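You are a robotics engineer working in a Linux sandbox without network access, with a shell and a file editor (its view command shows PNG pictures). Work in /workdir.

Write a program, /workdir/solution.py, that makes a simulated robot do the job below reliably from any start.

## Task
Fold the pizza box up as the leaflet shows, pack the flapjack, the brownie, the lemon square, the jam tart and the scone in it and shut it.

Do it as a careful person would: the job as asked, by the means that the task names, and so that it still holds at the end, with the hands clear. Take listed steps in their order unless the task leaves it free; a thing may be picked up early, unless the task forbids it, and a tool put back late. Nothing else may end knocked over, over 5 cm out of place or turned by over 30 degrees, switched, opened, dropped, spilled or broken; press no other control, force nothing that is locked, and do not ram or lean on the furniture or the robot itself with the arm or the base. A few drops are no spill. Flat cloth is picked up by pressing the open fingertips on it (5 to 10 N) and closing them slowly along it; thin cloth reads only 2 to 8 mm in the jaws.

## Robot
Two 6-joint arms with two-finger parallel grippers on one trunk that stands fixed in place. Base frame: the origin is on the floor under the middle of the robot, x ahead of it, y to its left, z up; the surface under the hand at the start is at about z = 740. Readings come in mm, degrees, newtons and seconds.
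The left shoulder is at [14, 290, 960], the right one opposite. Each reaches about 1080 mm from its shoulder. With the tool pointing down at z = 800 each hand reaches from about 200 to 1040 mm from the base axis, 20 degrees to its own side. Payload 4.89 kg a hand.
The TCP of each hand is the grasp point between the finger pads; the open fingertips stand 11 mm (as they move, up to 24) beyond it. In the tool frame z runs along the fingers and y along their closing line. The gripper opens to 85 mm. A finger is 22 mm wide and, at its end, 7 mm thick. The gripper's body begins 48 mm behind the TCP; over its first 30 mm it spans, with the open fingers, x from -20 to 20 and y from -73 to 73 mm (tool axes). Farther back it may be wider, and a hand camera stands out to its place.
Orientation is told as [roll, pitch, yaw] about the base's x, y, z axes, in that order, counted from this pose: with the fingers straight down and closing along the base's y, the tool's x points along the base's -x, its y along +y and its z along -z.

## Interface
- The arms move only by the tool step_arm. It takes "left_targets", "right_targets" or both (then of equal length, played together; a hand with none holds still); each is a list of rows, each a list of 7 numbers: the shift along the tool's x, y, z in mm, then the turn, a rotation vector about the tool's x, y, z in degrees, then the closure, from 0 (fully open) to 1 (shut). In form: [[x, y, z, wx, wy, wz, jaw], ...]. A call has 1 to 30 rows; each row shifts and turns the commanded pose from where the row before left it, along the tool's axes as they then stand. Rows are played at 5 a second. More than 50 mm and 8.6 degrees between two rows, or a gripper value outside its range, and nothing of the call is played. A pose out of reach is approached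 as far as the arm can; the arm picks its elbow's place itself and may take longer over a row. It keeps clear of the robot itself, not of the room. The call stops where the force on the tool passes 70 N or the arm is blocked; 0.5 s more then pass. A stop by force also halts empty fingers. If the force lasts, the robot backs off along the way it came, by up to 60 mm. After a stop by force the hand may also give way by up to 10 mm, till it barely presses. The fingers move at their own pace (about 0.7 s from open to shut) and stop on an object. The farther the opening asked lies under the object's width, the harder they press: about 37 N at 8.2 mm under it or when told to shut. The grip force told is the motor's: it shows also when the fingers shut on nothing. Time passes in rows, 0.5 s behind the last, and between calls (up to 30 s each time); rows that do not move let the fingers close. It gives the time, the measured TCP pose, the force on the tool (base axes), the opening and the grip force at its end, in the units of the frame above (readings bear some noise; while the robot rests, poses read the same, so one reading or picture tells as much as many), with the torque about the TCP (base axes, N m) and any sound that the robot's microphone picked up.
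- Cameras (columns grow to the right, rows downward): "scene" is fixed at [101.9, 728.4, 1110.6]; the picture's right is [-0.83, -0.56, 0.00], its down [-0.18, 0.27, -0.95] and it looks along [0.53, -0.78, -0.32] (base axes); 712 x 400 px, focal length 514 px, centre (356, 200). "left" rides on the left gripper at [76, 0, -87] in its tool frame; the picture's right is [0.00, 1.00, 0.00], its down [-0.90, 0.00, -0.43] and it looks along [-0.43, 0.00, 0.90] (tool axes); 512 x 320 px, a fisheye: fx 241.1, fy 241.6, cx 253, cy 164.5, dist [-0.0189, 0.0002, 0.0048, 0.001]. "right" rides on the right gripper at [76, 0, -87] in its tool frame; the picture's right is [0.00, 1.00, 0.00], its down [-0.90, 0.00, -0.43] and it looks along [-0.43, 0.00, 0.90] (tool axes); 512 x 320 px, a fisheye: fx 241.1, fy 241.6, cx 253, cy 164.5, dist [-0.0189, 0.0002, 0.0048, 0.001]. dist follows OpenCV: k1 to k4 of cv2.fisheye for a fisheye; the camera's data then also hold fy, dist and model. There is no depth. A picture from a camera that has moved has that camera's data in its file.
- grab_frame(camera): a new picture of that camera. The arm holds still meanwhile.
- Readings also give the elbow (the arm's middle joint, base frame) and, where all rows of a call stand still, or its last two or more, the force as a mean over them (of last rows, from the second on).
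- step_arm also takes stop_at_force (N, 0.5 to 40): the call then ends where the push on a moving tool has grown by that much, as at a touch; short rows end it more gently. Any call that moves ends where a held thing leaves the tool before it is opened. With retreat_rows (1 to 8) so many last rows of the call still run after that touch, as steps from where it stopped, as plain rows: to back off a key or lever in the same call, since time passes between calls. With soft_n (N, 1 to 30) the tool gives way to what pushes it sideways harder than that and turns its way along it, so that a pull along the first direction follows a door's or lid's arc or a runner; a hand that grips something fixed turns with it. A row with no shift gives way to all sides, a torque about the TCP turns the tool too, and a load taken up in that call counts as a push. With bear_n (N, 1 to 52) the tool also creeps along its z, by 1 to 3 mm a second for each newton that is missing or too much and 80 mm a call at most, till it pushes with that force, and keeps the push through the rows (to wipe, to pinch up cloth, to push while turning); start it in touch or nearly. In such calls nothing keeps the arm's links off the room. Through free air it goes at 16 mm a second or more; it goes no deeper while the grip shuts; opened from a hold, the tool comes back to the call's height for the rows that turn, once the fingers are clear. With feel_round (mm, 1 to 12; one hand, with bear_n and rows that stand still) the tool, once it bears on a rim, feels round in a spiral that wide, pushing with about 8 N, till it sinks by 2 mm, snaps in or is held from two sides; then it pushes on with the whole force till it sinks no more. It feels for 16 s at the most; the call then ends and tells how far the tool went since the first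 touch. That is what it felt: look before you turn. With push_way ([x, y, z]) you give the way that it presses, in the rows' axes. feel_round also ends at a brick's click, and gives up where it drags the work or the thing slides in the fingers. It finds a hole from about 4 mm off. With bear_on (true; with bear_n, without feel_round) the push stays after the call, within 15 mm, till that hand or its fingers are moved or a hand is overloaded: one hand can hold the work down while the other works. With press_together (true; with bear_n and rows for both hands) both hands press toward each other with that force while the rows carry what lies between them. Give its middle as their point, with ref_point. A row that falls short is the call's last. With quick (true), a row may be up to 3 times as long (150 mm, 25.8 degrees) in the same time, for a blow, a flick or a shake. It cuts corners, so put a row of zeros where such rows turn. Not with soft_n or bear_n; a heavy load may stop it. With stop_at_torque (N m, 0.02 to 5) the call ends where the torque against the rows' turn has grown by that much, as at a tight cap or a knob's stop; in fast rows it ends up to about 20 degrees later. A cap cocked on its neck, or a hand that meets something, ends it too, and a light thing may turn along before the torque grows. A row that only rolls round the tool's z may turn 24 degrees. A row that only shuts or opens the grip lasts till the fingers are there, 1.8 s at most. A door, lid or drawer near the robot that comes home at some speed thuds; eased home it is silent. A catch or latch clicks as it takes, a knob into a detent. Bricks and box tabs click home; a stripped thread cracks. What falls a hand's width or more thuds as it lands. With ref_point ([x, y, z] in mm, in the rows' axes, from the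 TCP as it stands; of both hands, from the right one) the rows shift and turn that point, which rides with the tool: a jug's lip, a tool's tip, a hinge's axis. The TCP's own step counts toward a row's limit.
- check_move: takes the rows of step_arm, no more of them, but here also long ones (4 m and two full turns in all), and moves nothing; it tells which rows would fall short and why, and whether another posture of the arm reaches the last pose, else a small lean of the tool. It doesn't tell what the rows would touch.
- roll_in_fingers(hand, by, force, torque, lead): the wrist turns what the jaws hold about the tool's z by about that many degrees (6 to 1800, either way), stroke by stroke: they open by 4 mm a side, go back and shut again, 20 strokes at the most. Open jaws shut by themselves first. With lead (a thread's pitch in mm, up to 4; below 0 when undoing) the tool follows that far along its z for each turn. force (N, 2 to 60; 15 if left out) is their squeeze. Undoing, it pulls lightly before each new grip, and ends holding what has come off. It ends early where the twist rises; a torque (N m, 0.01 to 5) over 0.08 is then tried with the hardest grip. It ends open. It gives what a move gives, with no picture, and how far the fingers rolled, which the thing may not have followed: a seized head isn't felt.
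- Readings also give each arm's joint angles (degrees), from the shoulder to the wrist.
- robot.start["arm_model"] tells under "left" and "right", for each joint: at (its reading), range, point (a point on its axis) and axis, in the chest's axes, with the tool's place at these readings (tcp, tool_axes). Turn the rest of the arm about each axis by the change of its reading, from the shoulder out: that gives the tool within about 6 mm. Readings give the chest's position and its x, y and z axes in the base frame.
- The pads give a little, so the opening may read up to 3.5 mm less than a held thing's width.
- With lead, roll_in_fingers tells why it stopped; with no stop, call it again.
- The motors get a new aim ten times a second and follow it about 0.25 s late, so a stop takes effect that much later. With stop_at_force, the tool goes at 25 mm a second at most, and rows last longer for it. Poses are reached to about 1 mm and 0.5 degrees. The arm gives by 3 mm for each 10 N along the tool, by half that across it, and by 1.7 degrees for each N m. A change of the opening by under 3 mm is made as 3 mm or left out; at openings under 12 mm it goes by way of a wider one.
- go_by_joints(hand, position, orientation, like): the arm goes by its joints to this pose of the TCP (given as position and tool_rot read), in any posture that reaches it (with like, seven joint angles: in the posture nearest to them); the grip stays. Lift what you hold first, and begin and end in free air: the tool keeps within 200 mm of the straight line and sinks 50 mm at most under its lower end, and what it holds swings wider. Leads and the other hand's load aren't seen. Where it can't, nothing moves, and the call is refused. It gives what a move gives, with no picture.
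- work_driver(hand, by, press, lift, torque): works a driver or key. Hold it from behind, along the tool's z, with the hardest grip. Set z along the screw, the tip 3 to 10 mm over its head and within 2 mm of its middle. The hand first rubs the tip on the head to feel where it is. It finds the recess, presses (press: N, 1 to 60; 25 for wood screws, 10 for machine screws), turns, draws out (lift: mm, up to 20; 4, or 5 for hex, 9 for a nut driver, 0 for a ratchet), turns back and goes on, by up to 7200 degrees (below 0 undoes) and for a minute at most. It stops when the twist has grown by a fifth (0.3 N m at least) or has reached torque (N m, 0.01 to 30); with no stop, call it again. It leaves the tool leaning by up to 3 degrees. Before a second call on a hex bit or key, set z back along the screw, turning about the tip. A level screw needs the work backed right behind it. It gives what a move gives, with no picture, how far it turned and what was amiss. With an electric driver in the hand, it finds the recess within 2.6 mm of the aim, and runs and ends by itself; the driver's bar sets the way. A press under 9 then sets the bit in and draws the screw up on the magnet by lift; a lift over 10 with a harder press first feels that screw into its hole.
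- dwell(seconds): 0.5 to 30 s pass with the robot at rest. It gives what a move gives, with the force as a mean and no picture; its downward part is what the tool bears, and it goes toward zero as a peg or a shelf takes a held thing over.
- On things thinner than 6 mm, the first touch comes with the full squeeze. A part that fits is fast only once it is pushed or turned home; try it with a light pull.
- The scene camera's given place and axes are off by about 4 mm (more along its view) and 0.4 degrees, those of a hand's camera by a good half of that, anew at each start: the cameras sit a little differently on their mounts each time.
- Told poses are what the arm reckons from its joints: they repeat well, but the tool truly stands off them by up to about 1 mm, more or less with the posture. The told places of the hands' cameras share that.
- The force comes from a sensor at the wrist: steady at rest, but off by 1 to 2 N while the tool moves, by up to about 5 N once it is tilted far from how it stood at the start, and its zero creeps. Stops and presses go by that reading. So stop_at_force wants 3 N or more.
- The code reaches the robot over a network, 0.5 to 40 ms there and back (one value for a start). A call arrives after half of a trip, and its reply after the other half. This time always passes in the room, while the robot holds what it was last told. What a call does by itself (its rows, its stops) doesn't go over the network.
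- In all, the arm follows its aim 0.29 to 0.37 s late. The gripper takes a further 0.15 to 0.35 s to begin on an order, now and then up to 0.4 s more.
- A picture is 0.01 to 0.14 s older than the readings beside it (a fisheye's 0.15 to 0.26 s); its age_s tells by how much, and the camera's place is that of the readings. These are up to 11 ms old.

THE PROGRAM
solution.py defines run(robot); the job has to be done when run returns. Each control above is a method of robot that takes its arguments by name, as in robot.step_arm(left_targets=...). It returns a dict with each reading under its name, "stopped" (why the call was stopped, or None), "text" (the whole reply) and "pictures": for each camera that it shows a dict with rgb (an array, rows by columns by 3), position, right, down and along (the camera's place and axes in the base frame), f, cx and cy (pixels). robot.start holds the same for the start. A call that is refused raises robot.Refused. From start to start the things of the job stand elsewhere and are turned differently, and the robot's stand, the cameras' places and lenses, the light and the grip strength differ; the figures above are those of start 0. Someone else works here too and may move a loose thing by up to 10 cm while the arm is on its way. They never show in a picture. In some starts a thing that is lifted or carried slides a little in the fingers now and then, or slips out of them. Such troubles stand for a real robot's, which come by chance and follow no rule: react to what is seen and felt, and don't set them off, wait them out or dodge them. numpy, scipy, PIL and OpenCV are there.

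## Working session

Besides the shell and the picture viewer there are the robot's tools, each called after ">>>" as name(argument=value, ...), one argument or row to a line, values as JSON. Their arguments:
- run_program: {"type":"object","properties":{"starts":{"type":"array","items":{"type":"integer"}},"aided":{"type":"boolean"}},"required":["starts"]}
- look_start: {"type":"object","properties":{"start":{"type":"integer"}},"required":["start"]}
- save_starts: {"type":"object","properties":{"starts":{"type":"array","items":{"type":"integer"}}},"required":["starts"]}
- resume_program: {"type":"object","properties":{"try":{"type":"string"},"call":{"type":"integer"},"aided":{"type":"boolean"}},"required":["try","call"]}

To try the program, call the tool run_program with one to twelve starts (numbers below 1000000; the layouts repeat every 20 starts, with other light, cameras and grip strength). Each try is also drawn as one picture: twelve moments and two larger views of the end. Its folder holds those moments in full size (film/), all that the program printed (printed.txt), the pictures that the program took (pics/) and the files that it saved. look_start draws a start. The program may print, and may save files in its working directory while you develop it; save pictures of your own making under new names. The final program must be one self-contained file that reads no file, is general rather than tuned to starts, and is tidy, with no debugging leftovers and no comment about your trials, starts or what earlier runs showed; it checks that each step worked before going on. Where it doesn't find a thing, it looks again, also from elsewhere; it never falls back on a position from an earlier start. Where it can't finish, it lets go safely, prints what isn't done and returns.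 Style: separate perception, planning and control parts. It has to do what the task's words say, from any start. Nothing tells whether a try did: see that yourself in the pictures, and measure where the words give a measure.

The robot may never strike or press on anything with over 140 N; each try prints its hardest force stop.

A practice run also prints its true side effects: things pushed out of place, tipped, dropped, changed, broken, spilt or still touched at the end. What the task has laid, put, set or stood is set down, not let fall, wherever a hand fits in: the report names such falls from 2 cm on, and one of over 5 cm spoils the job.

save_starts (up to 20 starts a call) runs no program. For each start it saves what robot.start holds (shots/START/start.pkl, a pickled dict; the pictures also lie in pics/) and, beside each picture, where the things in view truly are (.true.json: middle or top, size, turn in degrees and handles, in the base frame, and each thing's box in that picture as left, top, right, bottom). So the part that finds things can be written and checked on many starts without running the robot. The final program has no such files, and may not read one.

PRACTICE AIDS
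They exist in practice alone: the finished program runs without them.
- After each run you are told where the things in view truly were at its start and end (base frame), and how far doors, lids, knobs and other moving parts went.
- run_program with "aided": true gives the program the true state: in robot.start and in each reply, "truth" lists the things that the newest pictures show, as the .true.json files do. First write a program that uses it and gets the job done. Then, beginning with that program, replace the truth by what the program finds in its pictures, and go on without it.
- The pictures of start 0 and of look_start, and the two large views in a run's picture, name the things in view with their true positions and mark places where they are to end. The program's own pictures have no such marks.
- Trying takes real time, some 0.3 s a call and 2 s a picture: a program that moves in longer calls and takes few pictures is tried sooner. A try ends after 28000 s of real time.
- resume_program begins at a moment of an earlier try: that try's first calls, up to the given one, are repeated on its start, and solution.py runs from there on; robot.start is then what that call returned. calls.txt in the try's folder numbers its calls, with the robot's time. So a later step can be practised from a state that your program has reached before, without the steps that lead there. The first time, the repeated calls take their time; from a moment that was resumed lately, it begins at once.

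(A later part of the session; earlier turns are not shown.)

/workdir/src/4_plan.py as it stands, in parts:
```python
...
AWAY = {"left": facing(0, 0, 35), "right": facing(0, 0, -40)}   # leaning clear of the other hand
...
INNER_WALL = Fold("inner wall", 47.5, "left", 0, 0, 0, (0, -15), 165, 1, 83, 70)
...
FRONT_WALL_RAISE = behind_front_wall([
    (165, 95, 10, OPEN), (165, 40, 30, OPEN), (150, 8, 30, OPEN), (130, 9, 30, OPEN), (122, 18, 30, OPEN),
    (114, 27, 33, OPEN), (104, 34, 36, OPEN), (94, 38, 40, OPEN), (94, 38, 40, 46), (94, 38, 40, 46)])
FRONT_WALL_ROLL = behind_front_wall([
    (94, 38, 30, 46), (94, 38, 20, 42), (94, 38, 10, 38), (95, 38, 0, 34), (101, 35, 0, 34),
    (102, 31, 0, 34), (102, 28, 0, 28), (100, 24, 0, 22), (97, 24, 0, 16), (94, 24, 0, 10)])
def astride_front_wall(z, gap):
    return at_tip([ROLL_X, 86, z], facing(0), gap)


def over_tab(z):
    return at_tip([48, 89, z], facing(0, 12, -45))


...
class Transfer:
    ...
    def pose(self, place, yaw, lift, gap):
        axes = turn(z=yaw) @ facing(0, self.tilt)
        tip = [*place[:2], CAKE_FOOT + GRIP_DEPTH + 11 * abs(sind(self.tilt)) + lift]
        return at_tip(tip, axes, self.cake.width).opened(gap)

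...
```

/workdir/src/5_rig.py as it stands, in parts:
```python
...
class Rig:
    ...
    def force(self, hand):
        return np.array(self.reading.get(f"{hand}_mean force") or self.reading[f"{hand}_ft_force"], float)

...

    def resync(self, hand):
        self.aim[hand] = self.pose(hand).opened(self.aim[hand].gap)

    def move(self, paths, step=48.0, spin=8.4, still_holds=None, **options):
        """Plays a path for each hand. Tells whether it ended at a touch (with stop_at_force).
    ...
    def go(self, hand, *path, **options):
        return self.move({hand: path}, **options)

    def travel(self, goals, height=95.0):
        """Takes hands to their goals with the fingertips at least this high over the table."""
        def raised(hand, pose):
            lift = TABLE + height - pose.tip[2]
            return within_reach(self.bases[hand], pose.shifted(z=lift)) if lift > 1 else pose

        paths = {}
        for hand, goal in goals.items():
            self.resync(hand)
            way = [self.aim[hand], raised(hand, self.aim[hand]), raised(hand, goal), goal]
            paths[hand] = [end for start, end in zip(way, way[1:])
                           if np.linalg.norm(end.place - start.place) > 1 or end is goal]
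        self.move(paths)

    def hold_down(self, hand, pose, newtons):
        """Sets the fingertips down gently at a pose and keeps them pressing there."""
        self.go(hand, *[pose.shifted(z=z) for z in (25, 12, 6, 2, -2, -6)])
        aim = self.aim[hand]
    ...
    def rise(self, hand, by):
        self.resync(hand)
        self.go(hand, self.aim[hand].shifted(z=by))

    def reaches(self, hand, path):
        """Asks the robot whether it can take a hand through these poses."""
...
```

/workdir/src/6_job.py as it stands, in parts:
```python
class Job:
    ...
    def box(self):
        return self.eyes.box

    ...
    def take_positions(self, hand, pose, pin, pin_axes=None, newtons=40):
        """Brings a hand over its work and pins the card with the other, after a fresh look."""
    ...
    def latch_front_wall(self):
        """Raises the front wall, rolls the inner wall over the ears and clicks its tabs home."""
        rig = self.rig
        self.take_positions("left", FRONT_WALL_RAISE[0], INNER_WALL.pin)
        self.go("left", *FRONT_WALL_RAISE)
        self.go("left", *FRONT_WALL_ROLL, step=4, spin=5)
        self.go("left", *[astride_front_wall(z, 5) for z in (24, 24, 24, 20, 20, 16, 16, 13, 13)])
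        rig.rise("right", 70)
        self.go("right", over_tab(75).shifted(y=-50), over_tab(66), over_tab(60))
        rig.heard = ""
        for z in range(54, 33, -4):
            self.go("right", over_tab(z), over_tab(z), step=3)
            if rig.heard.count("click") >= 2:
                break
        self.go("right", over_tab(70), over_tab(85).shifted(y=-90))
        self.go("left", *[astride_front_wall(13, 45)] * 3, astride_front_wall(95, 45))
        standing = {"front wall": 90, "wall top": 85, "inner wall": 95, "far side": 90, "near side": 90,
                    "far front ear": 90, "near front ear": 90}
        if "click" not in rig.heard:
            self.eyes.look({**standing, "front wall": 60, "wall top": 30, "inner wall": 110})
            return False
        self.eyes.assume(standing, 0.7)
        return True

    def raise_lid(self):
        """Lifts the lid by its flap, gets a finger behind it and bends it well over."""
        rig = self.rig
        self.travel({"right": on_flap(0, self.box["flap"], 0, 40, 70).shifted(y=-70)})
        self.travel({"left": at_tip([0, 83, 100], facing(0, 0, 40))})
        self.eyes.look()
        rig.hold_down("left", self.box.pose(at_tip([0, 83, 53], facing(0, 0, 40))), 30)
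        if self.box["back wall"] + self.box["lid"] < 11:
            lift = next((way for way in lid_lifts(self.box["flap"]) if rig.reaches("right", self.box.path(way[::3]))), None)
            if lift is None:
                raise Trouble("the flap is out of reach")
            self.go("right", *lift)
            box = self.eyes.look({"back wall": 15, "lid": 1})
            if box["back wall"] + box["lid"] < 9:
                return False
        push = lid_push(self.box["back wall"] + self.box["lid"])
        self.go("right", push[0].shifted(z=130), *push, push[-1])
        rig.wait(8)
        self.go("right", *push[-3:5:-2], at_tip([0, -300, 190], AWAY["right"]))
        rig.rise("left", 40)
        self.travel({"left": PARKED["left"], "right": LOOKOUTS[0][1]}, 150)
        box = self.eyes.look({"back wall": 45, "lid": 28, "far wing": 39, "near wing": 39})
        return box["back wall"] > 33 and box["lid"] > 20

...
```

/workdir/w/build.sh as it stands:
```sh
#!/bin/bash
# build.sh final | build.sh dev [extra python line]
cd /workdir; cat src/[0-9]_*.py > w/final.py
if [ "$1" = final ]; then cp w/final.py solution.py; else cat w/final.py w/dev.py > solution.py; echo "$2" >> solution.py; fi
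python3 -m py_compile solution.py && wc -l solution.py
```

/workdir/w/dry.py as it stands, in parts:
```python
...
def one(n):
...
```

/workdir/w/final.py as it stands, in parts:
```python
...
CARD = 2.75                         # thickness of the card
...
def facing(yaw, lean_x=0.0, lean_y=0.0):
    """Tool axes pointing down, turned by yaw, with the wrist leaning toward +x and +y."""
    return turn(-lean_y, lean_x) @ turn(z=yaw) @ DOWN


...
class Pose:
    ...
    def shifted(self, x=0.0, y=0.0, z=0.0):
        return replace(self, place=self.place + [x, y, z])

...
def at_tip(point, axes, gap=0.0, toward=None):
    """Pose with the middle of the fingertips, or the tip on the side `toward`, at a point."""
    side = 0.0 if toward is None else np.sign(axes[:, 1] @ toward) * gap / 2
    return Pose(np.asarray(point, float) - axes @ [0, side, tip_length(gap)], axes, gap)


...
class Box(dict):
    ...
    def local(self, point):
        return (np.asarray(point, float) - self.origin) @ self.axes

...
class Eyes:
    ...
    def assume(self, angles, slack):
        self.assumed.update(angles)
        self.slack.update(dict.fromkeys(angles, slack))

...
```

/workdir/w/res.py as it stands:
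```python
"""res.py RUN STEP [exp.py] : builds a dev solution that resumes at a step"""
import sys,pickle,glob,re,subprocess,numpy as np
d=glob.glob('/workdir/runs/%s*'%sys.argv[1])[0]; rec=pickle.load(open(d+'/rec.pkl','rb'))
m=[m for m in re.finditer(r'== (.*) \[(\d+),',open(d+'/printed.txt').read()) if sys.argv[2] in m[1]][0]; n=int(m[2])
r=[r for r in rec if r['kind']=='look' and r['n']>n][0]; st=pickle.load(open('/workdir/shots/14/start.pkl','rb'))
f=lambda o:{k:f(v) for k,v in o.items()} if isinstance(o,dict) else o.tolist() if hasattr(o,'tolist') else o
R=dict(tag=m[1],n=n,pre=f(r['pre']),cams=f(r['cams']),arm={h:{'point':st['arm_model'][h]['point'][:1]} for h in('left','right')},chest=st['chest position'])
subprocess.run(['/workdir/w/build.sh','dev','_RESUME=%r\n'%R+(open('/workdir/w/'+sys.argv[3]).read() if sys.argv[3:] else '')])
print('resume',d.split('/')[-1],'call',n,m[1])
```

>>> run_program(
  starts=[104,101],
  aided=true,
)

```text
start 104: the program ran to its end; ended at 771 s after 571 calls; force stops 0; side effects: bake flapjack broken; picture: runs/062_start104/film.png
truly, at the start (base frame, mm): pizza box middle [395.0, 150.0, 741.0], turned -180.0 degrees; flapjack middle [579.0, -479.0, 753.0], turned -179.0 degrees; pizza box inside top [395.0, 148.0, 743.0], turned -180.0 degrees; brownie middle [519.0, -442.0, 754.0], turned -173.0 degrees; lemon square middle [560.0, -385.0, 754.0], turned -167.0 degrees; jam tart middle [500.0, -348.0, 753.0], turned -161.0 degrees; scone middle [542.0, -291.0, 754.0], turned -155.0 degrees; box leaflet middle [681.0, 69.0, 873.0], turned -90.0 degrees; cake tray middle [535.0, -390.0, 746.0], turned 11.0 degrees; pizza box left back ear middle [505.0, 35.0, 741.0], turned to 0.0 degrees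 (shut 90.0, open 0.0); pizza box left lid wing middle [496.0, -80.0, 741.0], turned to 0.0 degrees (shut 90.0, open 0.0); pizza box left side middle [506.0, 150.0, 741.0], turned to 0.0 degrees (shut 90.0, open 0.0); pizza box back wall middle [395.0, 34.0, 741.0], turned to -0.0 degrees (shut 90.0, open 0.0); pizza box lid middle [395.0, -76.0, 741.0], turned to 0.0 degrees (shut 90.0, open 0.0); pizza box lid flap middle [395.0, -182.0, 741.0], turned to 0.0 degrees (shut 90.0, open 0.0); pizza box left front ear middle [505.0, 267.0, 741.0], turned to -0.0 degrees (shut 90.0, open 0.0)
truly, at the end (base frame, mm): pizza box middle [408.0, 159.0, 741.0], turned -179.0 degrees; flapjack middle [408.0, 157.0, 752.0], turned -179.0 degrees; pizza box inside top [408.0, 157.0, 743.0], turned -179.0 degrees; brownie middle [453.0, 191.0, 753.0], turned -179.0 degrees; lemon square middle [360.0, 189.0, 753.0], turned -178.0 degrees; jam tart middle [456.0, 127.0, 752.0], turned -159.0 degrees; scone middle [360.0, 123.0, 753.0], turned -132.0 degrees; pizza box wall top middle [406.0, 247.0, 789.0], turned to 93.5 degrees (shut 90.0, open 0.0); pizza box lid flap middle [412.0, -5.0, 941.0], turned to 100.8 degrees (shut 90.0, open 0.0); pizza box inner wall middle [406.0, 243.0, 765.0], turned to 85.7 degrees (shut 90.0, open 0.0); pizza box front wall middle [406.0, 250.0, 766.0], turned to 89.4 degrees (shut 90.0, open 0.0); pizza box left side middle [495.0, 160.0, 766.0], turned to 89.8 degrees (shut 90.0, open 0.0); pizza box left lid wing middle [508.0, 15.0, 863.0], turned to 37.5 degrees (shut 90.0, open 0.0); pizza box lid middle [411.0, 4.0, 856.0], turned to 27.3 degrees (shut 90.0, open 0.0); pizza box right side middle [321.0, 157.0, 766.0], turned to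 89.8 degrees (shut 90.0, open 0.0); pizza box right lid wing middle [314.0, 11.0, 863.0], turned to 37.7 degrees (shut 90.0, open 0.0)
truly, parts that move: pizza box left back ear turns from 90 (shut) to 0 (open) degrees: 0 at the start, -22.7 to 164.2 on the way, 87.6 at the end; pizza box left lid wing turns from 90 (shut) to 0 (open) degrees: 0 at the start, 0 to 89.3 on the way, 37.5 at the end; pizza box left side turns from 90 (shut) to 0 (open) degrees: 0 at the start, 0 to 144.2 on the way, 89.8 at the end; pizza box back wall turns from 90 (shut) to 0 (open) degrees: -0 at the start, -1.5 to 90.5 on the way, 43.5 at the end; pizza box lid turns from 90 (shut) to 0 (open) degrees: 0 at the start, -0.6 to 54.2 on the way, 27.3 at the end; pizza box lid flap turns from 90 (shut) to 0 (open) degrees: 0 at the start, 0 to 172 on the way, 100.8 at the end; pizza box left front ear turns from 90 (shut) to 0 (open) degrees: -0 at the start, -22.7 to 155.9 on the way, 89.6 at the end; pizza box front wall turns from 90 (shut) to 0 (open) degrees: -0 at the start, -0 to 90.6 on the way, 89.4 at the end
n r240 None
  C 487 jam t r240 None
  C 487 scone r240 None
  C 491 flapj r240 None
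  C 491 brown r240 None
  C 491 lemon r240 None
  C 491 jam t r240 None
  C 491 scone r240 None
  C 495 flapj r240 None
  C 495 brown r240 None
  C 495 lemon r240 [ 332.5 -190.1] 0.46
  C 495 jam t r240 None
  C 495 scone r240 None
  C 499 brown r240 None
Could not see that all cakes lie in the box at this go: the brownie is not to be seen.
  L 506 e[-0.2  2.1  0.5] 
  C 509 flapj r85 [3.2 1.5] 0.55
  C 509 brown r85 None
  C 509 lemon r85 [0.  0.3] 0.83
  C 509 jam t r85 [0.4 0.7] 0.70
  C 509 scone r85 [0.  1.5] 0.63
  C 513 flapj r240 None
  C 513 brown r240 None
  C 513 lemon r240 None
  C 513 jam t r240 None
  C 513 scone r240 None
  C 517 flapj r240 None
  C 517 brown r240 None
  C 517 lemon r240 None
  C 517 jam t r240 None
  C 517 scone r240 None
  C 521 flapj r240 None
  C 521 brown r240 None
  C 521 lemon r240 None
  C 521 jam t r240 None
  C 521 scone r240 None
  C 525 flapj r240 None
  C 525 brown r240 None
  C 525 lemon r240 None
  C 525 jam t r240 None
  C 525 scone r240 None
  C 529 flapj r240 None
  C 529 brown r240 None
  C 529 lemon r240 None
  C 529 jam t r240 None
  C 529 scone r240 None
  C 533 brown r240 None
Could not see that all cakes lie in the box at this go: the brownie is not to be seen.
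  L 540 e[0.  2.1 0.5] 
  C 543 flapj r85 [3.  1.9] 0.56
  C 543 brown r85 None
  C 543 lemon r85 [0.2 0.7] 0.83
  C 543 jam t r85 [0.6 0.7] 0.71
  C 543 scone r85 [-0.2  1.5] 0.62
  C 547 flapj r240 None
  C 547 brown r240 None
  C 547 lemon r240 None
  C 547 jam t r240 None
  C 547 scone r240 None
  C 551 flapj r240 None
  C 551 brown r240 None
  C 551 lemon r240 None
  C 551 jam t r240 None
  C 551 scone r240 None
  C 555 flapj r240 None
  C 555 brown r240 None
  C 555 lemon r240 None
  C 555 jam t r240 None
  C 555 scone r240 None
  C 559 flapj r240 None
  C 559 brown r240 None
  C 559 lemon r240 None
  C 559 jam t r240 None
  C 559 scone r240 None
  C 563 flapj r240 None
  C 563 brown r240 None
  C 563 lemon r240 None
  C 563 jam t r240 None
  C 563 scone r240 None
  C 567 brown r240 None
Could not see that all cakes lie in the box at this go: the brownie is not to be seen.
Not done: see that all cakes lie in the box; tuck the wings in; press the lid shut
END 571 770s X=408 Y=159 Y=1 FW=89 WT=94 IW=86 BW=44 L=27 F=101 FS=90 FFE=90 FBE=88 FWg=38 NS=90 NFE=90 NBE=86 NWg=38
  cakes [-0. -2. 12.] [46. 31. 13.] [-47.  31.  13.] [ 47. -33.  12.] [-49. -35.  13.]

start 101: the program ran to its end; ended at 328 s after 258 calls; force stops 0; side effects: none; picture: runs/062_start101/film.png
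truly, at the start (base frame, mm): pizza box middle [445.0, 350.0, 741.0], turned 180.0 degrees; flapjack middle [421.0, -116.0, 753.0], turned 45.0 degrees; pizza box inside top [445.0, 348.0, 743.0], turned 180.0 degrees; brownie middle [491.0, -101.0, 754.0], turned 51.0 degrees; lemon square middle [500.0, -171.0, 754.0], turned 57.0 degrees; jam tart middle [569.0, -156.0, 753.0], turned 63.0 degrees; scone middle [579.0, -226.0, 754.0], turned 69.0 degrees; cake tray middle [515.0, -150.0, 746.0], turned -125.0 degrees; box leaflet middle [733.0, 233.0, 873.0], turned -92.0 degrees; pizza box lid flap middle [445.0, 17.0, 741.0], turned to 0.0 degrees (shut 90.0, open 0.0); pizza box left back ear middle [555.0, 234.0, 741.0], turned to 0.0 degrees (shut 90.0, open 0.0); pizza box left side middle [556.0, 350.0, 741.0], turned to 0.0 degrees (shut 90.0, open 0.0); pizza box back wall middle [445.0, 234.0, 741.0], turned to -0.0 degrees (shut 90.0, open 0.0); pizza box left lid wing middle [546.0, 120.0, 741.0], turned to 0.0 degrees (shut 90.0, open 0.0); pizza box left front ear middle [556.0, 467.0, 741.0], turned to -0.0 degrees (shut 90.0, open 0.0); pizza box lid middle [445.0, 123.0, 741.0], turned to 0.0 degrees (shut 90.0, open 0.0)
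truly, at the end (base frame, mm): pizza box middle [453.0, 478.0, 742.0], turned -178.0 degrees; flapjack middle [421.0, -116.0, 753.0], turned 45.0 degrees; pizza box inside top [453.0, 477.0, 743.0], turned -178.0 degrees; brownie middle [491.0, -101.0, 754.0], turned 51.0 degrees; lemon square middle [500.0, -171.0, 754.0], turned 57.0 degrees; jam tart middle [569.0, -156.0, 753.0], turned 63.0 degrees; scone middle [579.0, -226.0, 754.0], turned 69.0 degrees; pizza box inner wall middle [449.0, 576.0, 790.0], turned to 85.2 degrees (shut 90.0, open 0.0); pizza box wall top middle [448.0, 599.0, 783.0], turned to 32.6 degrees (shut 90.0, open 0.0); pizza box right front ear middle [390.0, 566.0, 767.0], turned to 85.5 degrees (shut 90.0, open 0.0); pizza box left side middle [541.0, 482.0, 766.0], turned to 86.7 degrees (shut 90.0, open 0.0); pizza box left front ear middle [508.0, 571.0, 767.0], turned to 84.9 degrees (shut 90.0, open 0.0); pizza box front wall middle [448.0, 584.0, 761.0], turned to 52.6 degrees (shut 90.0, open 0.0); pizza box right side middle [365.0, 475.0, 766.0], turned to 86.9 degrees (shut 90.0, open 0.0); pizza box left back ear middle [549.0, 367.0, 765.0], turned to -8.1 degrees (shut 90.0, open 0.0); pizza box back wall middle [457.0, 363.0, 742.0], turned to -0.0 degrees (shut 90.0, open 0.0)
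truly, parts that move: pizza box lid flap turns from 90 (shut) to 0 (open) degrees: 0 at the start, 0 to 0 on the way, 0 at the end; pizza box left back ear turns from 90 (shut) to 0 (open) degrees: 0 at the start, -20.6 to 0 on the way, -8.1 at the end; pizza box left side turns from 90 (shut) to 0 (open) degrees: 0 at the start, 0 to 143.4 on the way, 86.7 at the end; pizza box back wall turns from 90 (shut) to 0 (open) degrees: -0 at the start, -1.4 to 2.3 on the way, -0 at the end; pizza box left lid wing turns from 90 (shut) to 0 (open) degrees: 0 at the start, 0 to 0 on the way, 0 at the end; pizza box left front ear turns from 90 (shut) to 0 (open) degrees: -0 at the start, -20.6 to 158.4 on the way, 84.9 at the end; pizza box lid turns from 90 (shut) to 0 (open) degrees: 0 at the start, 0 to 0 on the way, -0 at the end; pizza box front wall turns from 90 (shut) to 0 (open) degrees: -0 at the start, -0 to 90.6 on the way, 52.6 at the end
== find the blank [0, 0s]
== fold the far side up [19, 14s]
  L 25 e[ 1. -2. -0.] 
  L 32  
  L 39 e[ 0.9 -1.5  0.2] FS 16/12 
  L 46  FS 84/85 
== fold the near side up [46, 64s]
  L 52  
  L 59 e[ 0.8 -1.7  0.4] 
  L 66 e[-0.3 -2.3 -0. ] NS 9/10 
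  L 73  NS 84/87 
== turn the far front ear in [73, 113s]
  L 79  
  L 86  
  L 93  FS 78/78 FFE 85/84 
== turn the near front ear in [93, 136s]
  L 98  
  L 105  NS 80/80 NFE 87/85 
== crease the inner wall [105, 148s]
  L 110  
  L 117  IW 18/16 
  L 124  IW 89/86 
== lift the front wall [124, 170s]
  L 129 e[1.3 2.6 0.5] 
  L 135  FW 18/21 IW 87/86 
== roll the front wall over and latch it [135, 180s]
  L 140  
  L 157 e[ 5.9  3.6 -0.4] FW 62/74 WT 43/30 IW 0/89 FS 36/88 FFE 71/88 NS 82/88 NFE 90/88 tilt
Could not roll the front wall over and latch it at this go.
  L 163 e[ 1.4  5.6 -0.1] FS 33/86 FFE 71/84 
  L 169 e[-0.8 -1.5 -0.1] FW 63/52 FS 30/86 FFE 71/84 
  L 176  FS 30/86 FFE 71/84 
  L 193 e[ 3.3  0.6 -0.6] FW 63/80 WT 42/33 IW 1/91 FS 42/88 FFE 71/89 NS 85/88 NFE 90/89 NBE -3/-12 tilt
Could not roll the front wall over and latch it at this go.
  L 199 e[-1.2  5.2  0.5] FS 43/86 FFE 71/85 
  L 205  FW 63/52 FS 43/86 FFE 71/85 
  L 212  FS 42/86 FFE 71/85 
  L 229 e[ 3.6  1.8 -1.1] FW 66/80 WT 39/32 IW 1/93 FS 37/88 FFE 73/89 NS 86/88 NFE 90/89 tilt
Could not roll the front wall over and latch it at this go.
  L 235 e[-1.   8.1  0.3] FW 60/52 FS 37/86 FFE 73/85 
  L 241  FW 66/52 FS 35/86 FFE 73/85 
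  L 248  FS 28/86 FFE 73/85 
   NOTE 253 ['right hand out of reach, approached as far as the arm can: row 3 (row 3: joint 3 at its end (1 is at the shoulder); short by 4.0 mm and 0.0 degrees)']
Could not roll the front wall over and latch it at this go: a pose is out of reach.
Not done: roll the front wall over and latch it; turn the far back ear in; turn the near back ear in; crease the near wing; crease the far wing; crease the flap; raise the back wall and the lid; push the box to where both hands can work on it; pack the flapjack; pack the brownie; pack the lemon square; pack the jam tart; pack the scone; see that all cakes lie in the box; tuck the wings in; press the lid shut
END 258 328s X=453 Y=478 Y=2 FW=53 WT=33 IW=85 BW=-0 L=-0 F=0 FS=87 FFE=85 FBE=-8 FWg=0 NS=87 NFE=86 NBE=-12 NWg=0
  cakes [ -53. -593.   13.] [  18. -580.   14.] [  24. -650.   14.] [  94. -638.   13.] [ 101. -708.   14.]
```

```bash
cd /workdir; sed -n '/roll the front/,/C 44/p' runs/062_start104/printed.txt | grep -v "r240 None" | cut -c1-170 | head -90; sed -n '140,158p' runs/062_start101/calls.txt | tr '\n' ';'
```

```text
== roll the front wall over and latch it [154, 199s]
  L 159 e[ 1.3  2.1 -0.3] 
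   NOTE 161 ['stopped in row 9 (left hand): the held thing left the tool; ']
   NOTE 169 ['heard: click, click']
== turn the far back ear in [171, 226s]
  L 177 e[ 0.2  2.5 -0.4] 
  L 184 e[ 0.5  2.7 -0.4] 
  L 191 e[-0.5  2.8  0.1] FS 86/89 FBE 86/88 
== turn the near back ear in [191, 246s]
  L 196 e[ 0.1  2.9 -0.1] 
  L 203 e[ 0.1  2.9 -0. ] NS 88/89 NBE 90/86 
== crease the near wing [203, 258s]
  L 209 e[ 0.4  1.9 -0.4] 
  L 216 e[-0.6  3.3 -0.1] 
  L 223 e[-0.2  3.1  0.2] NWg 11/10 
  L 229 e[-0.8  2.8  0.3] NWg 46/47 
== crease the far wing [229, 288s]
  L 235 e[0.1 2.7 0.1] 
  L 242 e[ 1.7  2.8 -0.4] 
  L 249 e[-0.8  2.7  0.1] FWg 11/11 
  L 255 e[-0.1  2.5  0.1] FWg 47/44 
== crease the flap [255, 316s]
  L 261 e[ 1.1  2.3 -0.1] 
  L 268 e[ 0.6  2.  -0.1] 
  L 275 e[ 1.   2.7 -0.1] F 11/13 
  L 282  F 101/102 
== raise the back wall and the lid [282, 354s]
  L 288 e[ 1.   1.7 -0.2] 
   CHECK every row is in reach
  L 297 e[ 0.8  1.7 -0.2] BW 8/-0 L 7/9 
  L 306 e[ 0.2  2.5 -0.1] BW 43/-0 L 29/28 FWg 38/38 NWg 40/38 
== push the box to where both hands can work on it [306, 399s]
== pack the flapjack [306, 399s]
  C 318 flapj r20 [1.4 0.5] 0.64
   NOTE 321 ['stopped in row 4 (right hand): the held thing left the tool; ']
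  C 328 flapj r25 [3.1 2. ] 0.48
== pack the brownie [328, 430s]
  C 332 brown r20 [0.8 1.1] 0.69
  C 341 brown r25 None
== pack the lemon square [341, 454s]
  C 345 lemon r20 [1.2 2.1] 0.67
  C 354 lemon r25 [1.  2.3] 0.66
== pack the jam tart [354, 478s]
  C 358 jam t r20 [1.4 1.9] 0.65
  C 367 jam t r25 [0.7 1.8] 0.72
== pack the scone [367, 502s]
  C 371 scone r20 [0.2 2.1] 0.59
   NOTE 376 ['heard: thud', 'stopped in row 7 (right hand): the held thing left the tool; ']
  C 378 scone r14 None
Could not pack the scone at this go: what was held has slipped out.
  C 380 scone r14 None
  C 395 scone r20 [2.4 1.5] 0.59
  C 404 scone r25 [-0.2  2.6] 0.57
== see that all cakes lie in the box [404, 550s]
  L 409 e[ 0.2  2.5 -0. ] 
  C 412 flapj r85 [-0.6  0.9] 0.54
  C 412 brown r85 None
  C 412 lemon r85 [0.6 0.9] 0.82
  C 412 jam t r85 [-0.4  0.3] 0.70
  C 412 scone r85 [0.2 1.1] 0.63
Could not see that all cakes lie in the box at this go: the brownie is not to be seen.
  L 443 e[0.1 2.5 0. ] 
  C 446 flapj r85 [2.1 1.3] 0.55
140 182.4 s grab_frame;141 186.3 s step_arm;142 190.8 s step_arm;143 193.2 s step_arm;144 194.9 s step_arm;145 196.6 s step_arm;146 197.8 s step_arm;147 199.1 s step_arm;148 200.3 s step_arm;149 201.6 s step_arm;150 202.8 s step_arm;151 204.1 s step_arm;152 205.4 s step_arm;153 208.7 s step_arm;154 209.7 s dwell;155 209.7 s grab_frame;156 209.7 s grab_frame;157 209.7 s grab_frame;158 211.6 s step_arm;
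```

```bash
cd /workdir/w; cat > x.py <<'EOF'
_ONCE=True; _STOP='back ear'; _VERBOSE=['latch']; _TRACE=2; _TRACEZ=62
EOF
python3 res.py 062_start101 "roll the" x.py; python3 - <<'EOF'
import json,glob
for n in range(20):
    T={t['name']:t for f in glob.glob(f'/workdir/shots/{n}/pics/*.true.json') for t in json.load(open(f))['things']}
    if n in (0,4,9,14): print(n,[(k,T[k]['size']) for k in ('flapjack','brownie','lemon square','jam tart','scone','cake tray') if k in T])
EOF
```

```text
1565 solution.py
resume 062_start101 call 135 roll the front wall over and latch it
0 [('flapjack', [36.0, 50.0, 18.0]), ('brownie', [42.0, 42.0, 20.0]), ('lemon square', [40.0, 42.0, 20.0]), ('jam tart', [46.0, 46.0, 19.0]), ('scone', [45.0, 45.0, 20.0]), ('cake tray', [150.0, 280.0, 12.0])]
4 [('flapjack', [36.0, 50.0, 18.0]), ('brownie', [42.0, 42.0, 20.0]), ('lemon square', [40.0, 42.0, 20.0]), ('jam tart', [46.0, 46.0, 19.0]), ('scone', [45.0, 45.0, 20.0]), ('cake tray', [150.0, 280.0, 12.0])]
9 [('flapjack', [36.0, 50.0, 18.0]), ('brownie', [42.0, 42.0, 20.0]), ('lemon square', [40.0, 42.0, 20.0]), ('jam tart', [46.0, 46.0, 19.0]), ('scone', [45.0, 45.0, 20.0]), ('cake tray', [150.0, 280.0, 12.0])]
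14 [('flapjack', [36.0, 50.0, 18.0]), ('brownie', [42.0, 42.0, 20.0]), ('lemon square', [40.0, 42.0, 20.0]), ('jam tart', [46.0, 46.0, 19.0]), ('scone', [45.0, 45.0, 20.0]), ('cake tray', [150.0, 280.0, 12.0])]
```

>>> resume_program(
  try="062_start101",
  call=135,
  aided=true,
)

```text
start 101: the program ran to its end; ended at 224 s after 38 calls; force stops 0; side effects: bake box is still touched; bake box front is still touched; bake box inner is still touched; picture: runs/063_start101/film.png
truly, at the start (base frame, mm): pizza box middle [445.0, 350.0, 741.0], turned 180.0 degrees; flapjack middle [421.0, -116.0, 753.0], turned 45.0 degrees; pizza box inside top [445.0, 348.0, 743.0], turned 180.0 degrees; brownie middle [491.0, -101.0, 754.0], turned 51.0 degrees; lemon square middle [500.0, -171.0, 754.0], turned 57.0 degrees; jam tart middle [569.0, -156.0, 753.0], turned 63.0 degrees; scone middle [579.0, -226.0, 754.0], turned 69.0 degrees; cake tray middle [515.0, -150.0, 746.0], turned -125.0 degrees; box leaflet middle [733.0, 233.0, 873.0], turned -92.0 degrees; pizza box lid flap middle [445.0, 17.0, 741.0], turned to 0.0 degrees (shut 90.0, open 0.0); pizza box left back ear middle [555.0, 234.0, 741.0], turned to 0.0 degrees (shut 90.0, open 0.0); pizza box left side middle [556.0, 350.0, 741.0], turned to 0.0 degrees (shut 90.0, open 0.0); pizza box back wall middle [445.0, 234.0, 741.0], turned to -0.0 degrees (shut 90.0, open 0.0); pizza box left lid wing middle [546.0, 120.0, 741.0], turned to 0.0 degrees (shut 90.0, open 0.0); pizza box left front ear middle [556.0, 467.0, 741.0], turned to -0.0 degrees (shut 90.0, open 0.0); pizza box lid middle [445.0, 123.0, 741.0], turned to 0.0 degrees (shut 90.0, open 0.0)
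truly, at the end (base frame, mm): pizza box middle [448.0, 370.0, 804.0], turned -178.0 degrees; flapjack middle [421.0, -116.0, 753.0], turned 45.0 degrees; pizza box inside top [448.0, 368.0, 805.0], turned -178.0 degrees; brownie middle [491.0, -101.0, 754.0], turned 51.0 degrees; lemon square middle [500.0, -171.0, 754.0], turned 57.0 degrees; jam tart middle [569.0, -156.0, 753.0], turned 63.0 degrees; scone middle [579.0, -226.0, 754.0], turned 69.0 degrees; pizza box inner wall middle [451.0, 436.0, 861.0], turned to 92.9 degrees (shut 90.0, open 0.0); pizza box front wall middle [449.0, 460.0, 846.0], turned to 80.0 degrees (shut 90.0, open 0.0); pizza box wall top middle [452.0, 457.0, 872.0], turned to 31.5 degrees (shut 90.0, open 0.0); pizza box right front ear middle [391.0, 451.0, 851.0], turned to 88.6 degrees (shut 90.0, open 0.0); pizza box left side middle [537.0, 368.0, 819.0], turned to 87.7 degrees (shut 90.0, open 0.0); pizza box left front ear middle [507.0, 454.0, 840.0], turned to 88.6 degrees (shut 90.0, open 0.0); pizza box left back ear middle [542.0, 255.0, 797.0], turned to -8.1 degrees (shut 90.0, open 0.0); pizza box right side middle [363.0, 363.0, 836.0], turned to 87.7 degrees (shut 90.0, open 0.0); pizza box back wall middle [449.0, 256.0, 782.0], turned to 1.2 degrees (shut 90.0, open 0.0)
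truly, parts that move: pizza box lid flap turns from 90 (shut) to 0 (open) degrees: 0 at the start, 0 to 0 on the way, 0 at the end; pizza box left back ear turns from 90 (shut) to 0 (open) degrees: 0 at the start, -20.6 to 0 on the way, -8.1 at the end; pizza box left side turns from 90 (shut) to 0 (open) degrees: 0 at the start, 0 to 143.4 on the way, 87.7 at the end; pizza box back wall turns from 90 (shut) to 0 (open) degrees: -0 at the start, -1.1 to 1.2 on the way, 1.2 at the end; pizza box left lid wing turns from 90 (shut) to 0 (open) degrees: 0 at the start, 0 to 0 on the way, 0 at the end; pizza box left front ear turns from 90 (shut) to 0 (open) degrees: -0 at the start, -20.6 to 158.4 on the way, 88.6 at the end; pizza box lid turns from 90 (shut) to 0 (open) degrees: 0 at the start, 0 to 0 on the way, 0 at the end; pizza box front wall turns from 90 (shut) to 0 (open) degrees: -0 at the start, -0 to 90.6 on the way, 80 at the end
l [-21.  76.  46.] g42 F[-1.  1.  2.] 
   NOTE 148 ['stopped in row 4 (left hand): the held thing left the tool; ']
     148 l F[ 1.1 -1.7  2. ] g32.8/1.3 FW=90 WT=4 IW=116 FS=83 NS=83
     149 l F[0.  0.3 3.8] g32.8/0.7 
      149 l [-21.  78.  39.] g33 F[0. 0. 4.] 
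     150 l F[  1.  -11.6   9.2] g34.8/6.4 WT=12 IW=118
      150 l [-21.  82.  34.] g35 F[  1. -12.   9.] 
     151 l F[  0.9 -18.3   9.7] g25.2/9.6 WT=28 FS=85 NS=85
      151 l [-21.  82.  27.] g25 F[  1. -18.  10.] 
     152 l F[  2.4 -10.5   0.9] g15.1/15.7 WT=41 IW=124 NFE=90
      152 l [-21.  85.  24.] g15 F[  2. -10.   1.] 
     153 l F[-0.2  5.4  2.1] g11.2/16.5 WT=51 FS=87 NS=87
      153 l [-21.  87.  24.] g11 F[-0.  5.  2.] 
     154 l F[-0.8  6.4  9.4] g9.6/14.9 WT=56 IW=122
      154 l [-21.  87.  23.] g10 F[-1.  6.  9.] 
     155 l F[-2.5  5.9 16.4] g9.1/14.3 WT=59
      155 l [-21.  88.  22.] g9 F[-2.  6. 16.] 
     156 l F[-1.6  6.2 16.4] g9.1/14.7 IW=120
      156 l [-21.  88.  18.] g9 F[-2.  6. 16.] 
     157 l F[-1.5  6.1 15.7] g9.1/13.8 
      157 l [-21.  88.  18.] g9 F[-2.  6. 16.] 
     158 r F[ 1.9 -0.2 -2.5] g0.0/23.8 NBE=-12
      158 r [ -1. -16.  53.] g0 F[ 2. -0. -2.] 
     159 r F[  1.4 -10.4  -0.1] g0.0/24.0 
      159 r [48. 80. 41.] g0 F[  1. -10.  -0.] 
     160 r F[  1.2 -10.1   3.9] g0.0/23.5 
      160 r [48. 80. 38.] g0 F[  1. -10.   4.] 
     161 r F[ 2.1 -9.8  3.6] g0.0/23.7 
      161 r [49. 80. 32.] g0 F[  2. -10.   4.] 
     162 r F[  2.6 -10.2   4.4] g0.0/23.6 
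      162 r [48. 81. 28.] g0 F[  3. -10.   4.] 
     163 r F[  3.2 -10.    4. ] g0.0/24.4 WT=60
      163 r [49. 80. 24.] g0 F[  3. -10.   4.] 
     164 r F[ 1.4 -9.4  3.6] g0.0/24.4 
      164 r [48. 81. 19.] g0 F[ 1. -9.  4.] 
     165 r F[ 2.1 -9.1  3.2] g0.0/24.1 
      165 r [49. 81. 15.] g0 F[ 2. -9.  3.] 
     166 r F[ 2.8 -6.7  2.1] g0.0/23.8 
      166 r [48. 81. 11.] g0 F[ 3. -7.  2.] 
     167 r F[ 1.9  0.8 -2.4] g0.0/24.7 
      167 r [46. -1. 61.] g0 F[ 2.  1. -2.] 
     168 l F[-0.2  0.9  0.6] g46.0/0.4 FW=83 WT=37 IW=94
      168 l [-22.  76.  13.] g46 F[-0.  1.  1.] 
     169 l F[ 0.3  0.5 -0.3] g46.3/3.9 FW=80 WT=32
      169 l [-19.  68.  95.] g46 F[ 0.  0. -0.] 
  L 173 e[10.7  5.9 -1.9] FW 71/80 WT -5/32 IW 42/93 FS 41/88 FFE 71/89 NS 79/88 NFE 90/89 tilt
END 173 224s X=448 Y=370 Y=2 FW=80 WT=32 IW=93 BW=1 L=0 F=0 FS=88 FFE=89 FBE=-8 FWg=0 NS=88 NFE=89 NBE=-12 NWg=0
  cakes [ -44. -485.   13.] [  27. -472.   14.] [  33. -542.   14.] [ 103. -530.   13.] [ 110. -600.   14.]
```

```bash
cd /workdir; python3 - <<'EOF'
p='src/5_rig.py'; s=open(p).read()
s=s.replace('''        self.move(paths)

    def hold_down''','''        self.move(paths)
        for hand in goals:
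            self.resync(hand)

    def hold_down''')
s=s.replace('''        self.go(hand, self.aim[hand].shifted(z=by))
''','''        self.go(hand, self.aim[hand].shifted(z=by))
        self.resync(hand)
''')
s=s.replace('''    def resync(self, hand):
''','''    def resync(self, hand):
        """Takes the measured pose for the commanded one. They agree while nothing pushes the hand."""
''')
open(p,'w').write(s)
p='src/4_plan.py'; s=open(p).read()
s=s.replace('''def over_tab(z):
    return at_tip([48, 89, z], facing(0, 12, -45))
''','''def over_tab(y, z):
    """The long way of the closed fingertips lies across the wall, so they cannot slip off it."""
    return at_tip([48, y, z], facing(-90, 10, -40))
''')
open(p,'w').write(s)
p='src/6_job.py'; s=open(p).read()
old=s[s.index('        rig.rise("right", 70)\n'):s.index('    def raise_lid')]
new='''        wall_y = self.box.local(rig.pose("left").tip)[1]
        rig.rise("right", 70)
        self.go("right", over_tab(-20, 110), over_tab(wall_y - 3, 75))
        latched = any(self.press_tabs(wall_y + shift) for shift in (-3, -7, 1))
        self.go("right", over_tab(-20, 110))
        if not latched:
            self.take_positions("left", None, INNER_WALL.pin)
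            self.go("left", *FRONT_WALL_ROLL[::-1], *FRONT_WALL_RAISE[-3::-1])
            self.eyes.assume({"front wall": 52, "wall top": 33, "inner wall": 86}, 8.0)
            return False
        self.go("left", *[astride_front_wall(13, 45)] * 3, astride_front_wall(95, 45))
        self.eyes.assume({"front wall": 90, "wall top": 85, "inner wall": 95, "far side": 89, "near side": 89,
                          "far front ear": 90, "near front ear": 90}, 0.7)
        return True

    def press_tabs(self, y):
        """Presses on the rolled wall, harder and harder. Tells whether its tabs clicked."""
        rig = self.rig
        self.go("right", over_tab(y, 66), over_tab(y, 58), step=5)
        rig.heard = ""
        for z in range(52, 30, -3):
            self.go("right", over_tab(y, z), over_tab(y, z), step=3)
            if rig.heard.count("click") >= 2 or rig.force("right")[2] > 52:
                break
        self.go("right", over_tab(y, 70))
        return "click" in rig.heard

'''
new=new.replace('''            self.take_positions("left", None, INNER_WALL.pin)
''','''            pin = at_tip([*INNER_WALL.pin, CARD], AWAY["right"])
            self.travel({"right": pin.shifted(z=45)})
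            rig.hold_down("right", self.box.pose(pin), 40)
''')
s=s.replace(old,new); open(p,'w').write(s)
EOF
cd w; ./build.sh dev; OMP_NUM_THREADS=1 python3 dry.py 1 9 18 17 4 0 2>&1 | cut -c1-200 | grep -v '^[0-9]* 4[0-9][0-9] r.* r[0-9]* $' | grep -i 'roll\|fail\|not'
cat > x.py <<'EOF'
_ONCE=True; _STOP='brownie'; _VERBOSE=['pack']; _TRACE=1; _TRACEZ=30
EOF
python3 res.py 062_start104 "pack the flap" x.py
```

```text
1580 solution.py
roll the front wall over and latch it | arms 17 body/link-1  L[-20  88  36] R[54 71 92] s18
1582 solution.py
resume 062_start104 call 306 pack the flapjack
```

>>> resume_program(
  try="062_start104",
  call=306,
  aided=true,
)

```text
start 104: the program ran to its end; ended at 443 s after 37 calls; force stops 0; side effects: bake flapjack broken; picture: runs/064_start104/film.png
truly, at the start (base frame, mm): pizza box middle [395.0, 150.0, 741.0], turned -180.0 degrees; flapjack middle [579.0, -479.0, 753.0], turned -179.0 degrees; pizza box inside top [395.0, 148.0, 743.0], turned -180.0 degrees; brownie middle [519.0, -442.0, 754.0], turned -173.0 degrees; lemon square middle [560.0, -385.0, 754.0], turned -167.0 degrees; jam tart middle [500.0, -348.0, 753.0], turned -161.0 degrees; scone middle [542.0, -291.0, 754.0], turned -155.0 degrees; box leaflet middle [681.0, 69.0, 873.0], turned -90.0 degrees; cake tray middle [535.0, -390.0, 746.0], turned 11.0 degrees; pizza box left back ear middle [505.0, 35.0, 741.0], turned to 0.0 degrees (shut 90.0, open 0.0); pizza box left lid wing middle [496.0, -80.0, 741.0], turned to 0.0 degrees (shut 90.0, open 0.0); pizza box left side middle [506.0, 150.0, 741.0], turned to 0.0 degrees (shut 90.0, open 0.0); pizza box back wall middle [395.0, 34.0, 741.0], turned to -0.0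 degrees (shut 90.0, open 0.0); pizza box lid middle [395.0, -76.0, 741.0], turned to 0.0 degrees (shut 90.0, open 0.0); pizza box lid flap middle [395.0, -182.0, 741.0], turned to 0.0 degrees (shut 90.0, open 0.0); pizza box left front ear middle [505.0, 267.0, 741.0], turned to -0.0 degrees (shut 90.0, open 0.0)
truly, at the end (base frame, mm): pizza box middle [408.0, 154.0, 741.0], turned -177.0 degrees; flapjack middle [408.0, 154.0, 752.0], turned -177.0 degrees; pizza box inside top [408.0, 152.0, 743.0], turned -177.0 degrees; brownie middle [519.0, -442.0, 754.0], turned -173.0 degrees; lemon square middle [560.0, -385.0, 754.0], turned -167.0 degrees; jam tart middle [500.0, -348.0, 753.0], turned -161.0 degrees; scone middle [542.0, -291.0, 754.0], turned -155.0 degrees; pizza box wall top middle [404.0, 242.0, 789.0], turned to 93.5 degrees (shut 90.0, open 0.0); pizza box inner wall middle [404.0, 238.0, 765.0], turned to 85.7 degrees (shut 90.0, open 0.0); pizza box right side middle [322.0, 150.0, 766.0], turned to 89.8 degrees (shut 90.0, open 0.0); pizza box left side middle [495.0, 158.0, 766.0], turned to 89.8 degrees (shut 90.0, open 0.0); pizza box front wall middle [404.0, 246.0, 766.0], turned to 89.4 degrees (shut 90.0, open 0.0); pizza box right front ear middle [347.0, 239.0, 766.0], turned to 89.6 degrees (shut 90.0, open 0.0); pizza box left front ear middle [461.0, 245.0, 766.0], turned to 89.6 degrees (shut 90.0, open 0.0); pizza box right back ear middle [353.0, 61.0, 766.0], turned to 86.4 degrees (shut 90.0, open 0.0); pizza box left back ear middle [472.0, 67.0, 766.0], turned to 87.5 degrees (shut 90.0, open 0.0)
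truly, parts that move: pizza box left back ear turns from 90 (shut) to 0 (open) degrees: 0 at the start, -22.7 to 164.2 on the way, 87.5 at the end; pizza box left lid wing turns from 90 (shut) to 0 (open) degrees: 0 at the start, 0 to 89.3 on the way, 37.5 at the end; pizza box left side turns from 90 (shut) to 0 (open) degrees: 0 at the start, 0 to 144.2 on the way, 89.8 at the end; pizza box back wall turns from 90 (shut) to 0 (open) degrees: -0 at the start, -1.5 to 0.2 on the way, -0.1 at the end; pizza box lid turns from 90 (shut) to 0 (open) degrees: 0 at the start, 0 to 54.2 on the way, 28.3 at the end; pizza box lid flap turns from 90 (shut) to 0 (open) degrees: 0 at the start, 0 to 172 on the way, 97 at the end; pizza box left front ear turns from 90 (shut) to 0 (open) degrees: -0 at the start, -22.7 to 155.9 on the way, 89.6 at the end; pizza box front wall turns from 90 (shut) to 0 (open) degrees: -0 at the start, -0 to 90.6 on the way, 89.4 at the end
== pack the flapjack [307, 400s]
     308 l F[ 0.   0.3 -0.5] g85.1/0.1 FW=89 WT=94 IW=86 F=97 FS=90 FFE=90 NS=90 NFE=90
     309 r F[-0.7  1.1  0.6] g84.9/0.0 
  C 311 flapj r240 None
     312 l F[ 0.   0.3 -0.3] g85.1/0.0 
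     313 r F[-0.6  1.4  0.5] g84.9/0.1 FWg=38
   CHECK every row is in reach
     317 r F[0.1 0.6 0.4] g48.8/0.0 FBE=88
  C 319 flapj r20 [1.4 0.9] 0.64
     320 r F[0.3 1.  0.3] g48.8/0.0 
     321 r F[0.4 1.1 0.5] g48.8/0.0 
   NOTE 322 ['stopped in row 1 (right hand): the held thing left the tool; ']
     322 r F[0.3 0.8 0.1] g31.3/0.1 
     323 r F[0.4 0.6 0.5] g31.5/2.2 
      323 r [ 138. -640.    7.] g32 F[0. 1. 0.] 
     324 r F[0.7 0.7 0.5] g31.3/1.0 
      324 r [ 138. -640.    7.] g31 F[1. 1. 1.] 
     325 r F[0.6 0.7 0.5] g31.3/0.9 
      325 r [ 138. -640.    7.] g31 F[1. 1. 0.] 
     326 r F[0.6 0.8 0.6] g31.3/0.9 
      326 r [ 138. -640.    7.] g31 F[1. 1. 0.] 
     327 r F[ 0.2  0.5 -0.4] g31.3/1.2 
     328 r F[ 0.   0.8 -0.1] g31.3/0.8 NBE=86
     329 r F[0.2 0.7 0.5] g31.3/1.0 
      329 r [-0. -0. 52.] g31 F[0. 1. 0.] 
     330 r F[0.  0.9 0.3] g31.3/0.5 
      330 r [-0. -0. 31.] g31 F[0. 1. 0.] 
     331 r F[0.3 0.8 0. ] g31.3/0.8 
      331 r [-0. -0. 22.] g31 F[0. 1. 0.] 
     332 r F[0.3 0.5 0.3] g31.3/1.3 
      332 r [-0. -0. 15.] g31 F[0. 0. 0.] 
     333 r F[0.7 0.3 0.3] g31.3/1.0 
      333 r [-0. -0. 10.] g31 F[1. 0. 0.] 
     334 r F[0.3 0.8 0.2] g31.3/0.5 
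      334 r [-0.  0.  7.] g31 F[0. 1. 0.] 
     335 r F[0.1 0.5 1.6] g31.3/1.1 
      335 r [-0.  0.  6.] g31 F[0. 0. 2.] 
     336 r F[0.3 0.6 1.4] g31.3/1.6 
      336 r [-0.  0.  6.] g31 F[0. 1. 2.] 
     337 r F[0.3 0.6 0.6] g42.3/0.0 
      337 r [-0.  0.  7.] g42 F[0. 1. 1.] 
     338 r F[0.  0.8 0.9] g42.3/0.0 
      338 r [-0.  0.  7.] g42 F[0. 1. 1.] 
     339 r F[0.4 0.8 0.8] g42.3/0.0 
      339 r [-0.  0.  7.] g42 F[0. 1. 1.] 
     340 r F[0.4 1.1 0.2] g42.3/0.0 
      340 r [-0. -0. 28.] g42 F[0. 1. 0.] 
     341 r F[ 0.3  1.  -0.2] g42.3/0.0 
      341 r [-0. -0. 78.] g42 F[ 0.  1. -0.] 
  C 343 flapj r25 [-2.3  1.4] 0.50
== pack the brownie [343, 443s]
END 343 443s X=408 Y=154 Y=3 FW=89 WT=94 IW=86 BW=0 L=0 F=97 FS=90 FFE=90 FBE=88 FWg=38 NS=90 NFE=90 NBE=86 NWg=0
  cakes [ 0.  0. 12.] [  80. -601.   14.] [ 124. -546.   14.] [  66. -506.   13.] [ 111. -451.   14.]
```

```bash
cd /workdir; ls runs | tail -18 | tr '\n' ' '; ls runs/050*; grep -v "^ *$" runs/050*/printed.txt | cut -c1-190 | head -40; grep -v "^ *$" runs/049*/printed.txt | cut -c1-150 | tail -22; grep -n -A16 "def pack" w/e1[0-3].py | cut -c1-230 | head -40
```

```text
054_start14 055_start14 056_start14 057_start14 058_start100 058_start101 058_start104 058_start109 058_start110 058_start113 059_start101 059_start114 060_start114 061_start114 062_start101 062_start104 063_start101 064_start104 calls.txt
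film
film.png
pics
printed.txt
solution.py
== pack
  NOTE 1 ['stopped in row 16 (right hand): the held thing left the tool; the commanded pose is now the measured one']
flapjack 31.7 0.9 [-0.6 -0.3  1.2]
[-0.1 -2.  12. ] -178.0
  NOTE 6 ['stopped in row 5 (right hand): the held thing left the tool; the commanded pose is now the measured one']
brownie 38.2 0.0 [-0.4 -0.4  0.5]
[ -92.5 -528.1   14. ] 112.0
  NOTE 9 ['stopped in row 25 (right hand): the held thing left the tool; the commanded pose is now the measured one']
lemon square 36.4 2.2 [-0.3  0.1  2.1]
[-47.   28.7  13. ] 92.0
jam tart 42.1 1.9 [-0.3  0.1  0.4]
[ 46.8 -34.7  12. ] 92.0
scone 41.0 2.0 [0.1 0.1 0.5]
[-47.3 -35.4  13. ] 91.0
21 t378 seen  BW=39 FW=89 IW=86 LBE=92 LLW=45 FAR=90 L=15 LF=103 RBE=95 RLW=46 NEAR=90 WT=94 box 455 203 -178.0 
== close
24 t385 beside   box 455 203 -178.0 
25 t386 squeeze 105 [ 0.2 -0.1 -0.4] F[ 0.4  0.2 -1.8] g0 LLW=46 RLW=47 box 454 202 -178.0 
26 t387 squeeze 92 [0.3 0.2 0.2] F[-0.2  0.3 -1.7] g0 BW=44 LLW=48 box 454 202 -179.0 
27 t388 squeeze 82 [ 0.5  0.2 -0.5] F[ 0.5  0.1 -1.5] g0 BW=47 LLW=47 L=16 RLW=46 box 454 202 -179.0 
28 t389 squeeze 76 [ 1.4 -0.1 -0.4] F[-0.9  0.7 -0.9] g0  box 453 202 -179.0 
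31 t389 seen   box 453 202 -179.0 
32 t390 to 50 20 [-0.3  0.3 -0.2] F[ 1.   0.  -1.8] g0 BW=61 LLW=46 L=19 box 450 202 -179.0 
33 t392 to 65 26 [ 0.2 -0.3  0.3] F[ 0.6 -0.5 -1.9] g0 BW=76 L=23 box 448 204 -180.0 
34 t395 to 80 33 [-0.2  0.1  0.5] F[ 0.5  0.1 -1.4] g0 BW=90 L=29 box 445 208 -180.0 
35 t397 to 88 42 [ 0.1 -0.3  0.3] F[ 0.4 -0.8 -0.9] g0 LFE=90 L=47 RFE=90 box 444 213 179.0 
36 t398 to 88 55 [0.4 0.2 0.6] F[ 0.7 -0.2  1. ] g0 LLW=26 FAR=89 L=60 RBE=114 RLW=26 NEAR=89 box 443 213 179.0 
37 t399 to 86 66 [ 0.2 -0.6  1.1] F[-0.3  0.5  1.3] g0 LLW=13 L=70 RLW=13 box 443 213 179.0 
38 t400 to 85 76 [-0.3 -0.3  4.7] F[ 0.5  0.4 -1.4] g0 LLW=-4 L=82 RBE=116 RLW=-4 box 443 213 179.0 
39 t401 to 85 83 [-5.4  1.3 14.8] F[ 1.1 -0.4  5.2] g0 LLW=-13 L=89 RBE=114 RLW=-17 WT=86 box 444 213 180.0 
42 t401 seen  BW=91 IW=93 box 444 213 180.0 
43 t402 free  IW=94 LLW=-11 RLW=-12 WT=86 box 444 213 179.0 
44 t406 wait  LLW=-12 box 444 213 179.0 
47 t406 seen   box 444 213 179.0 
== lid
3 t278 hold F[-5.2 -3.8 30.8] g0 FW=90 LBE=92 LLW=45 FAR=91 LF=103 RBE=95 RLW=46 NEAR=90 WT=90 box 454 202 -178.0 
4 t281 grip F[-0.5  1.7  1. ] g3 LF=101 WT=95 box 454 202 -178.0 
5 t284 lift F[ 2.  -7.2  5.7] g3 BW=42 L=16 LF=108 box 454 202 -178.0 1
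6 t287 rest F[-0.6 -2.2  1.9] g40 BW=12 L=1 LF=103 box 455 202 -178.0 
8 t296 up F[ 1.6  0.9 -2. ] g0 BW=91 L=36 box 455 202 -178.0 1
11 t296 seen  IW=85 box 455 202 -178.0 1
12 t299 rest F[ 0.8  2.1 -2.9] g0 L=15 box 455 202 -178.0 
17 t303 seen  WT=94 box 455 203 -178.0 
== cakes
flapjack ask 36.0 gap 36.0 grip 0.0 [-0.3  0.   0.2]
   lifted 36.0 0.1 [-0.3 -0.2 -0.3] {'name': 'flapjack', 'centre': [381.0, -394.0, 753.0], 'size': [36.0, 50.0, 18.0], 'yaw': 111.0, 'tilt': 0, 'foot_
brownie ask 41.0 gap 41.0 grip 1.3 [-0.1 -0.1  0.3]
   lifted 41.0 0.7 [-0.3 -0.  -0.4] {'name': 'brownie', 'centre': [395.0, -324.0, 769.0], 'size': [42.0, 42.0, 20.0], 'yaw': 117.0, 'tilt': 0, 'foot_t
lemon square ask 38.0 gap 36.4 grip 2.7 [0.1 0.2 0.4]
   lifted 36.4 1.8 [-0.3 -0.  -0.4] {'name': 'lemon square', 'centre': [464.0, -345.0, 768.0], 'size': [40.0, 42.0, 20.0], 'yaw': 123.0, 'tilt': 0, 'f
jam tart ask 43.0 gap 40.7 grip 3.3 [-0.2 -0.1  1.3]
   lifted 40.7 2.6 [-0.1  0.2 -0.5] {'name': 'jam tart', 'centre': [478.0, -276.0, 768.0], 'size': [46.0, 46.0, 19.0], 'yaw': 129.0, 'tilt': 0, 'foot_
scone ask 40.5 gap 41.0 grip 1.7 [-0.1  0.   1.1]
   lifted 41.0 2.2 [-0.1 -0.  -0.5] {'name': 'scone', 'centre': [546.0, -296.0, 769.0], 'size': [45.0, 45.0, 20.0], 'yaw': 135.0, 'tilt': 0, 'foot_top
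```

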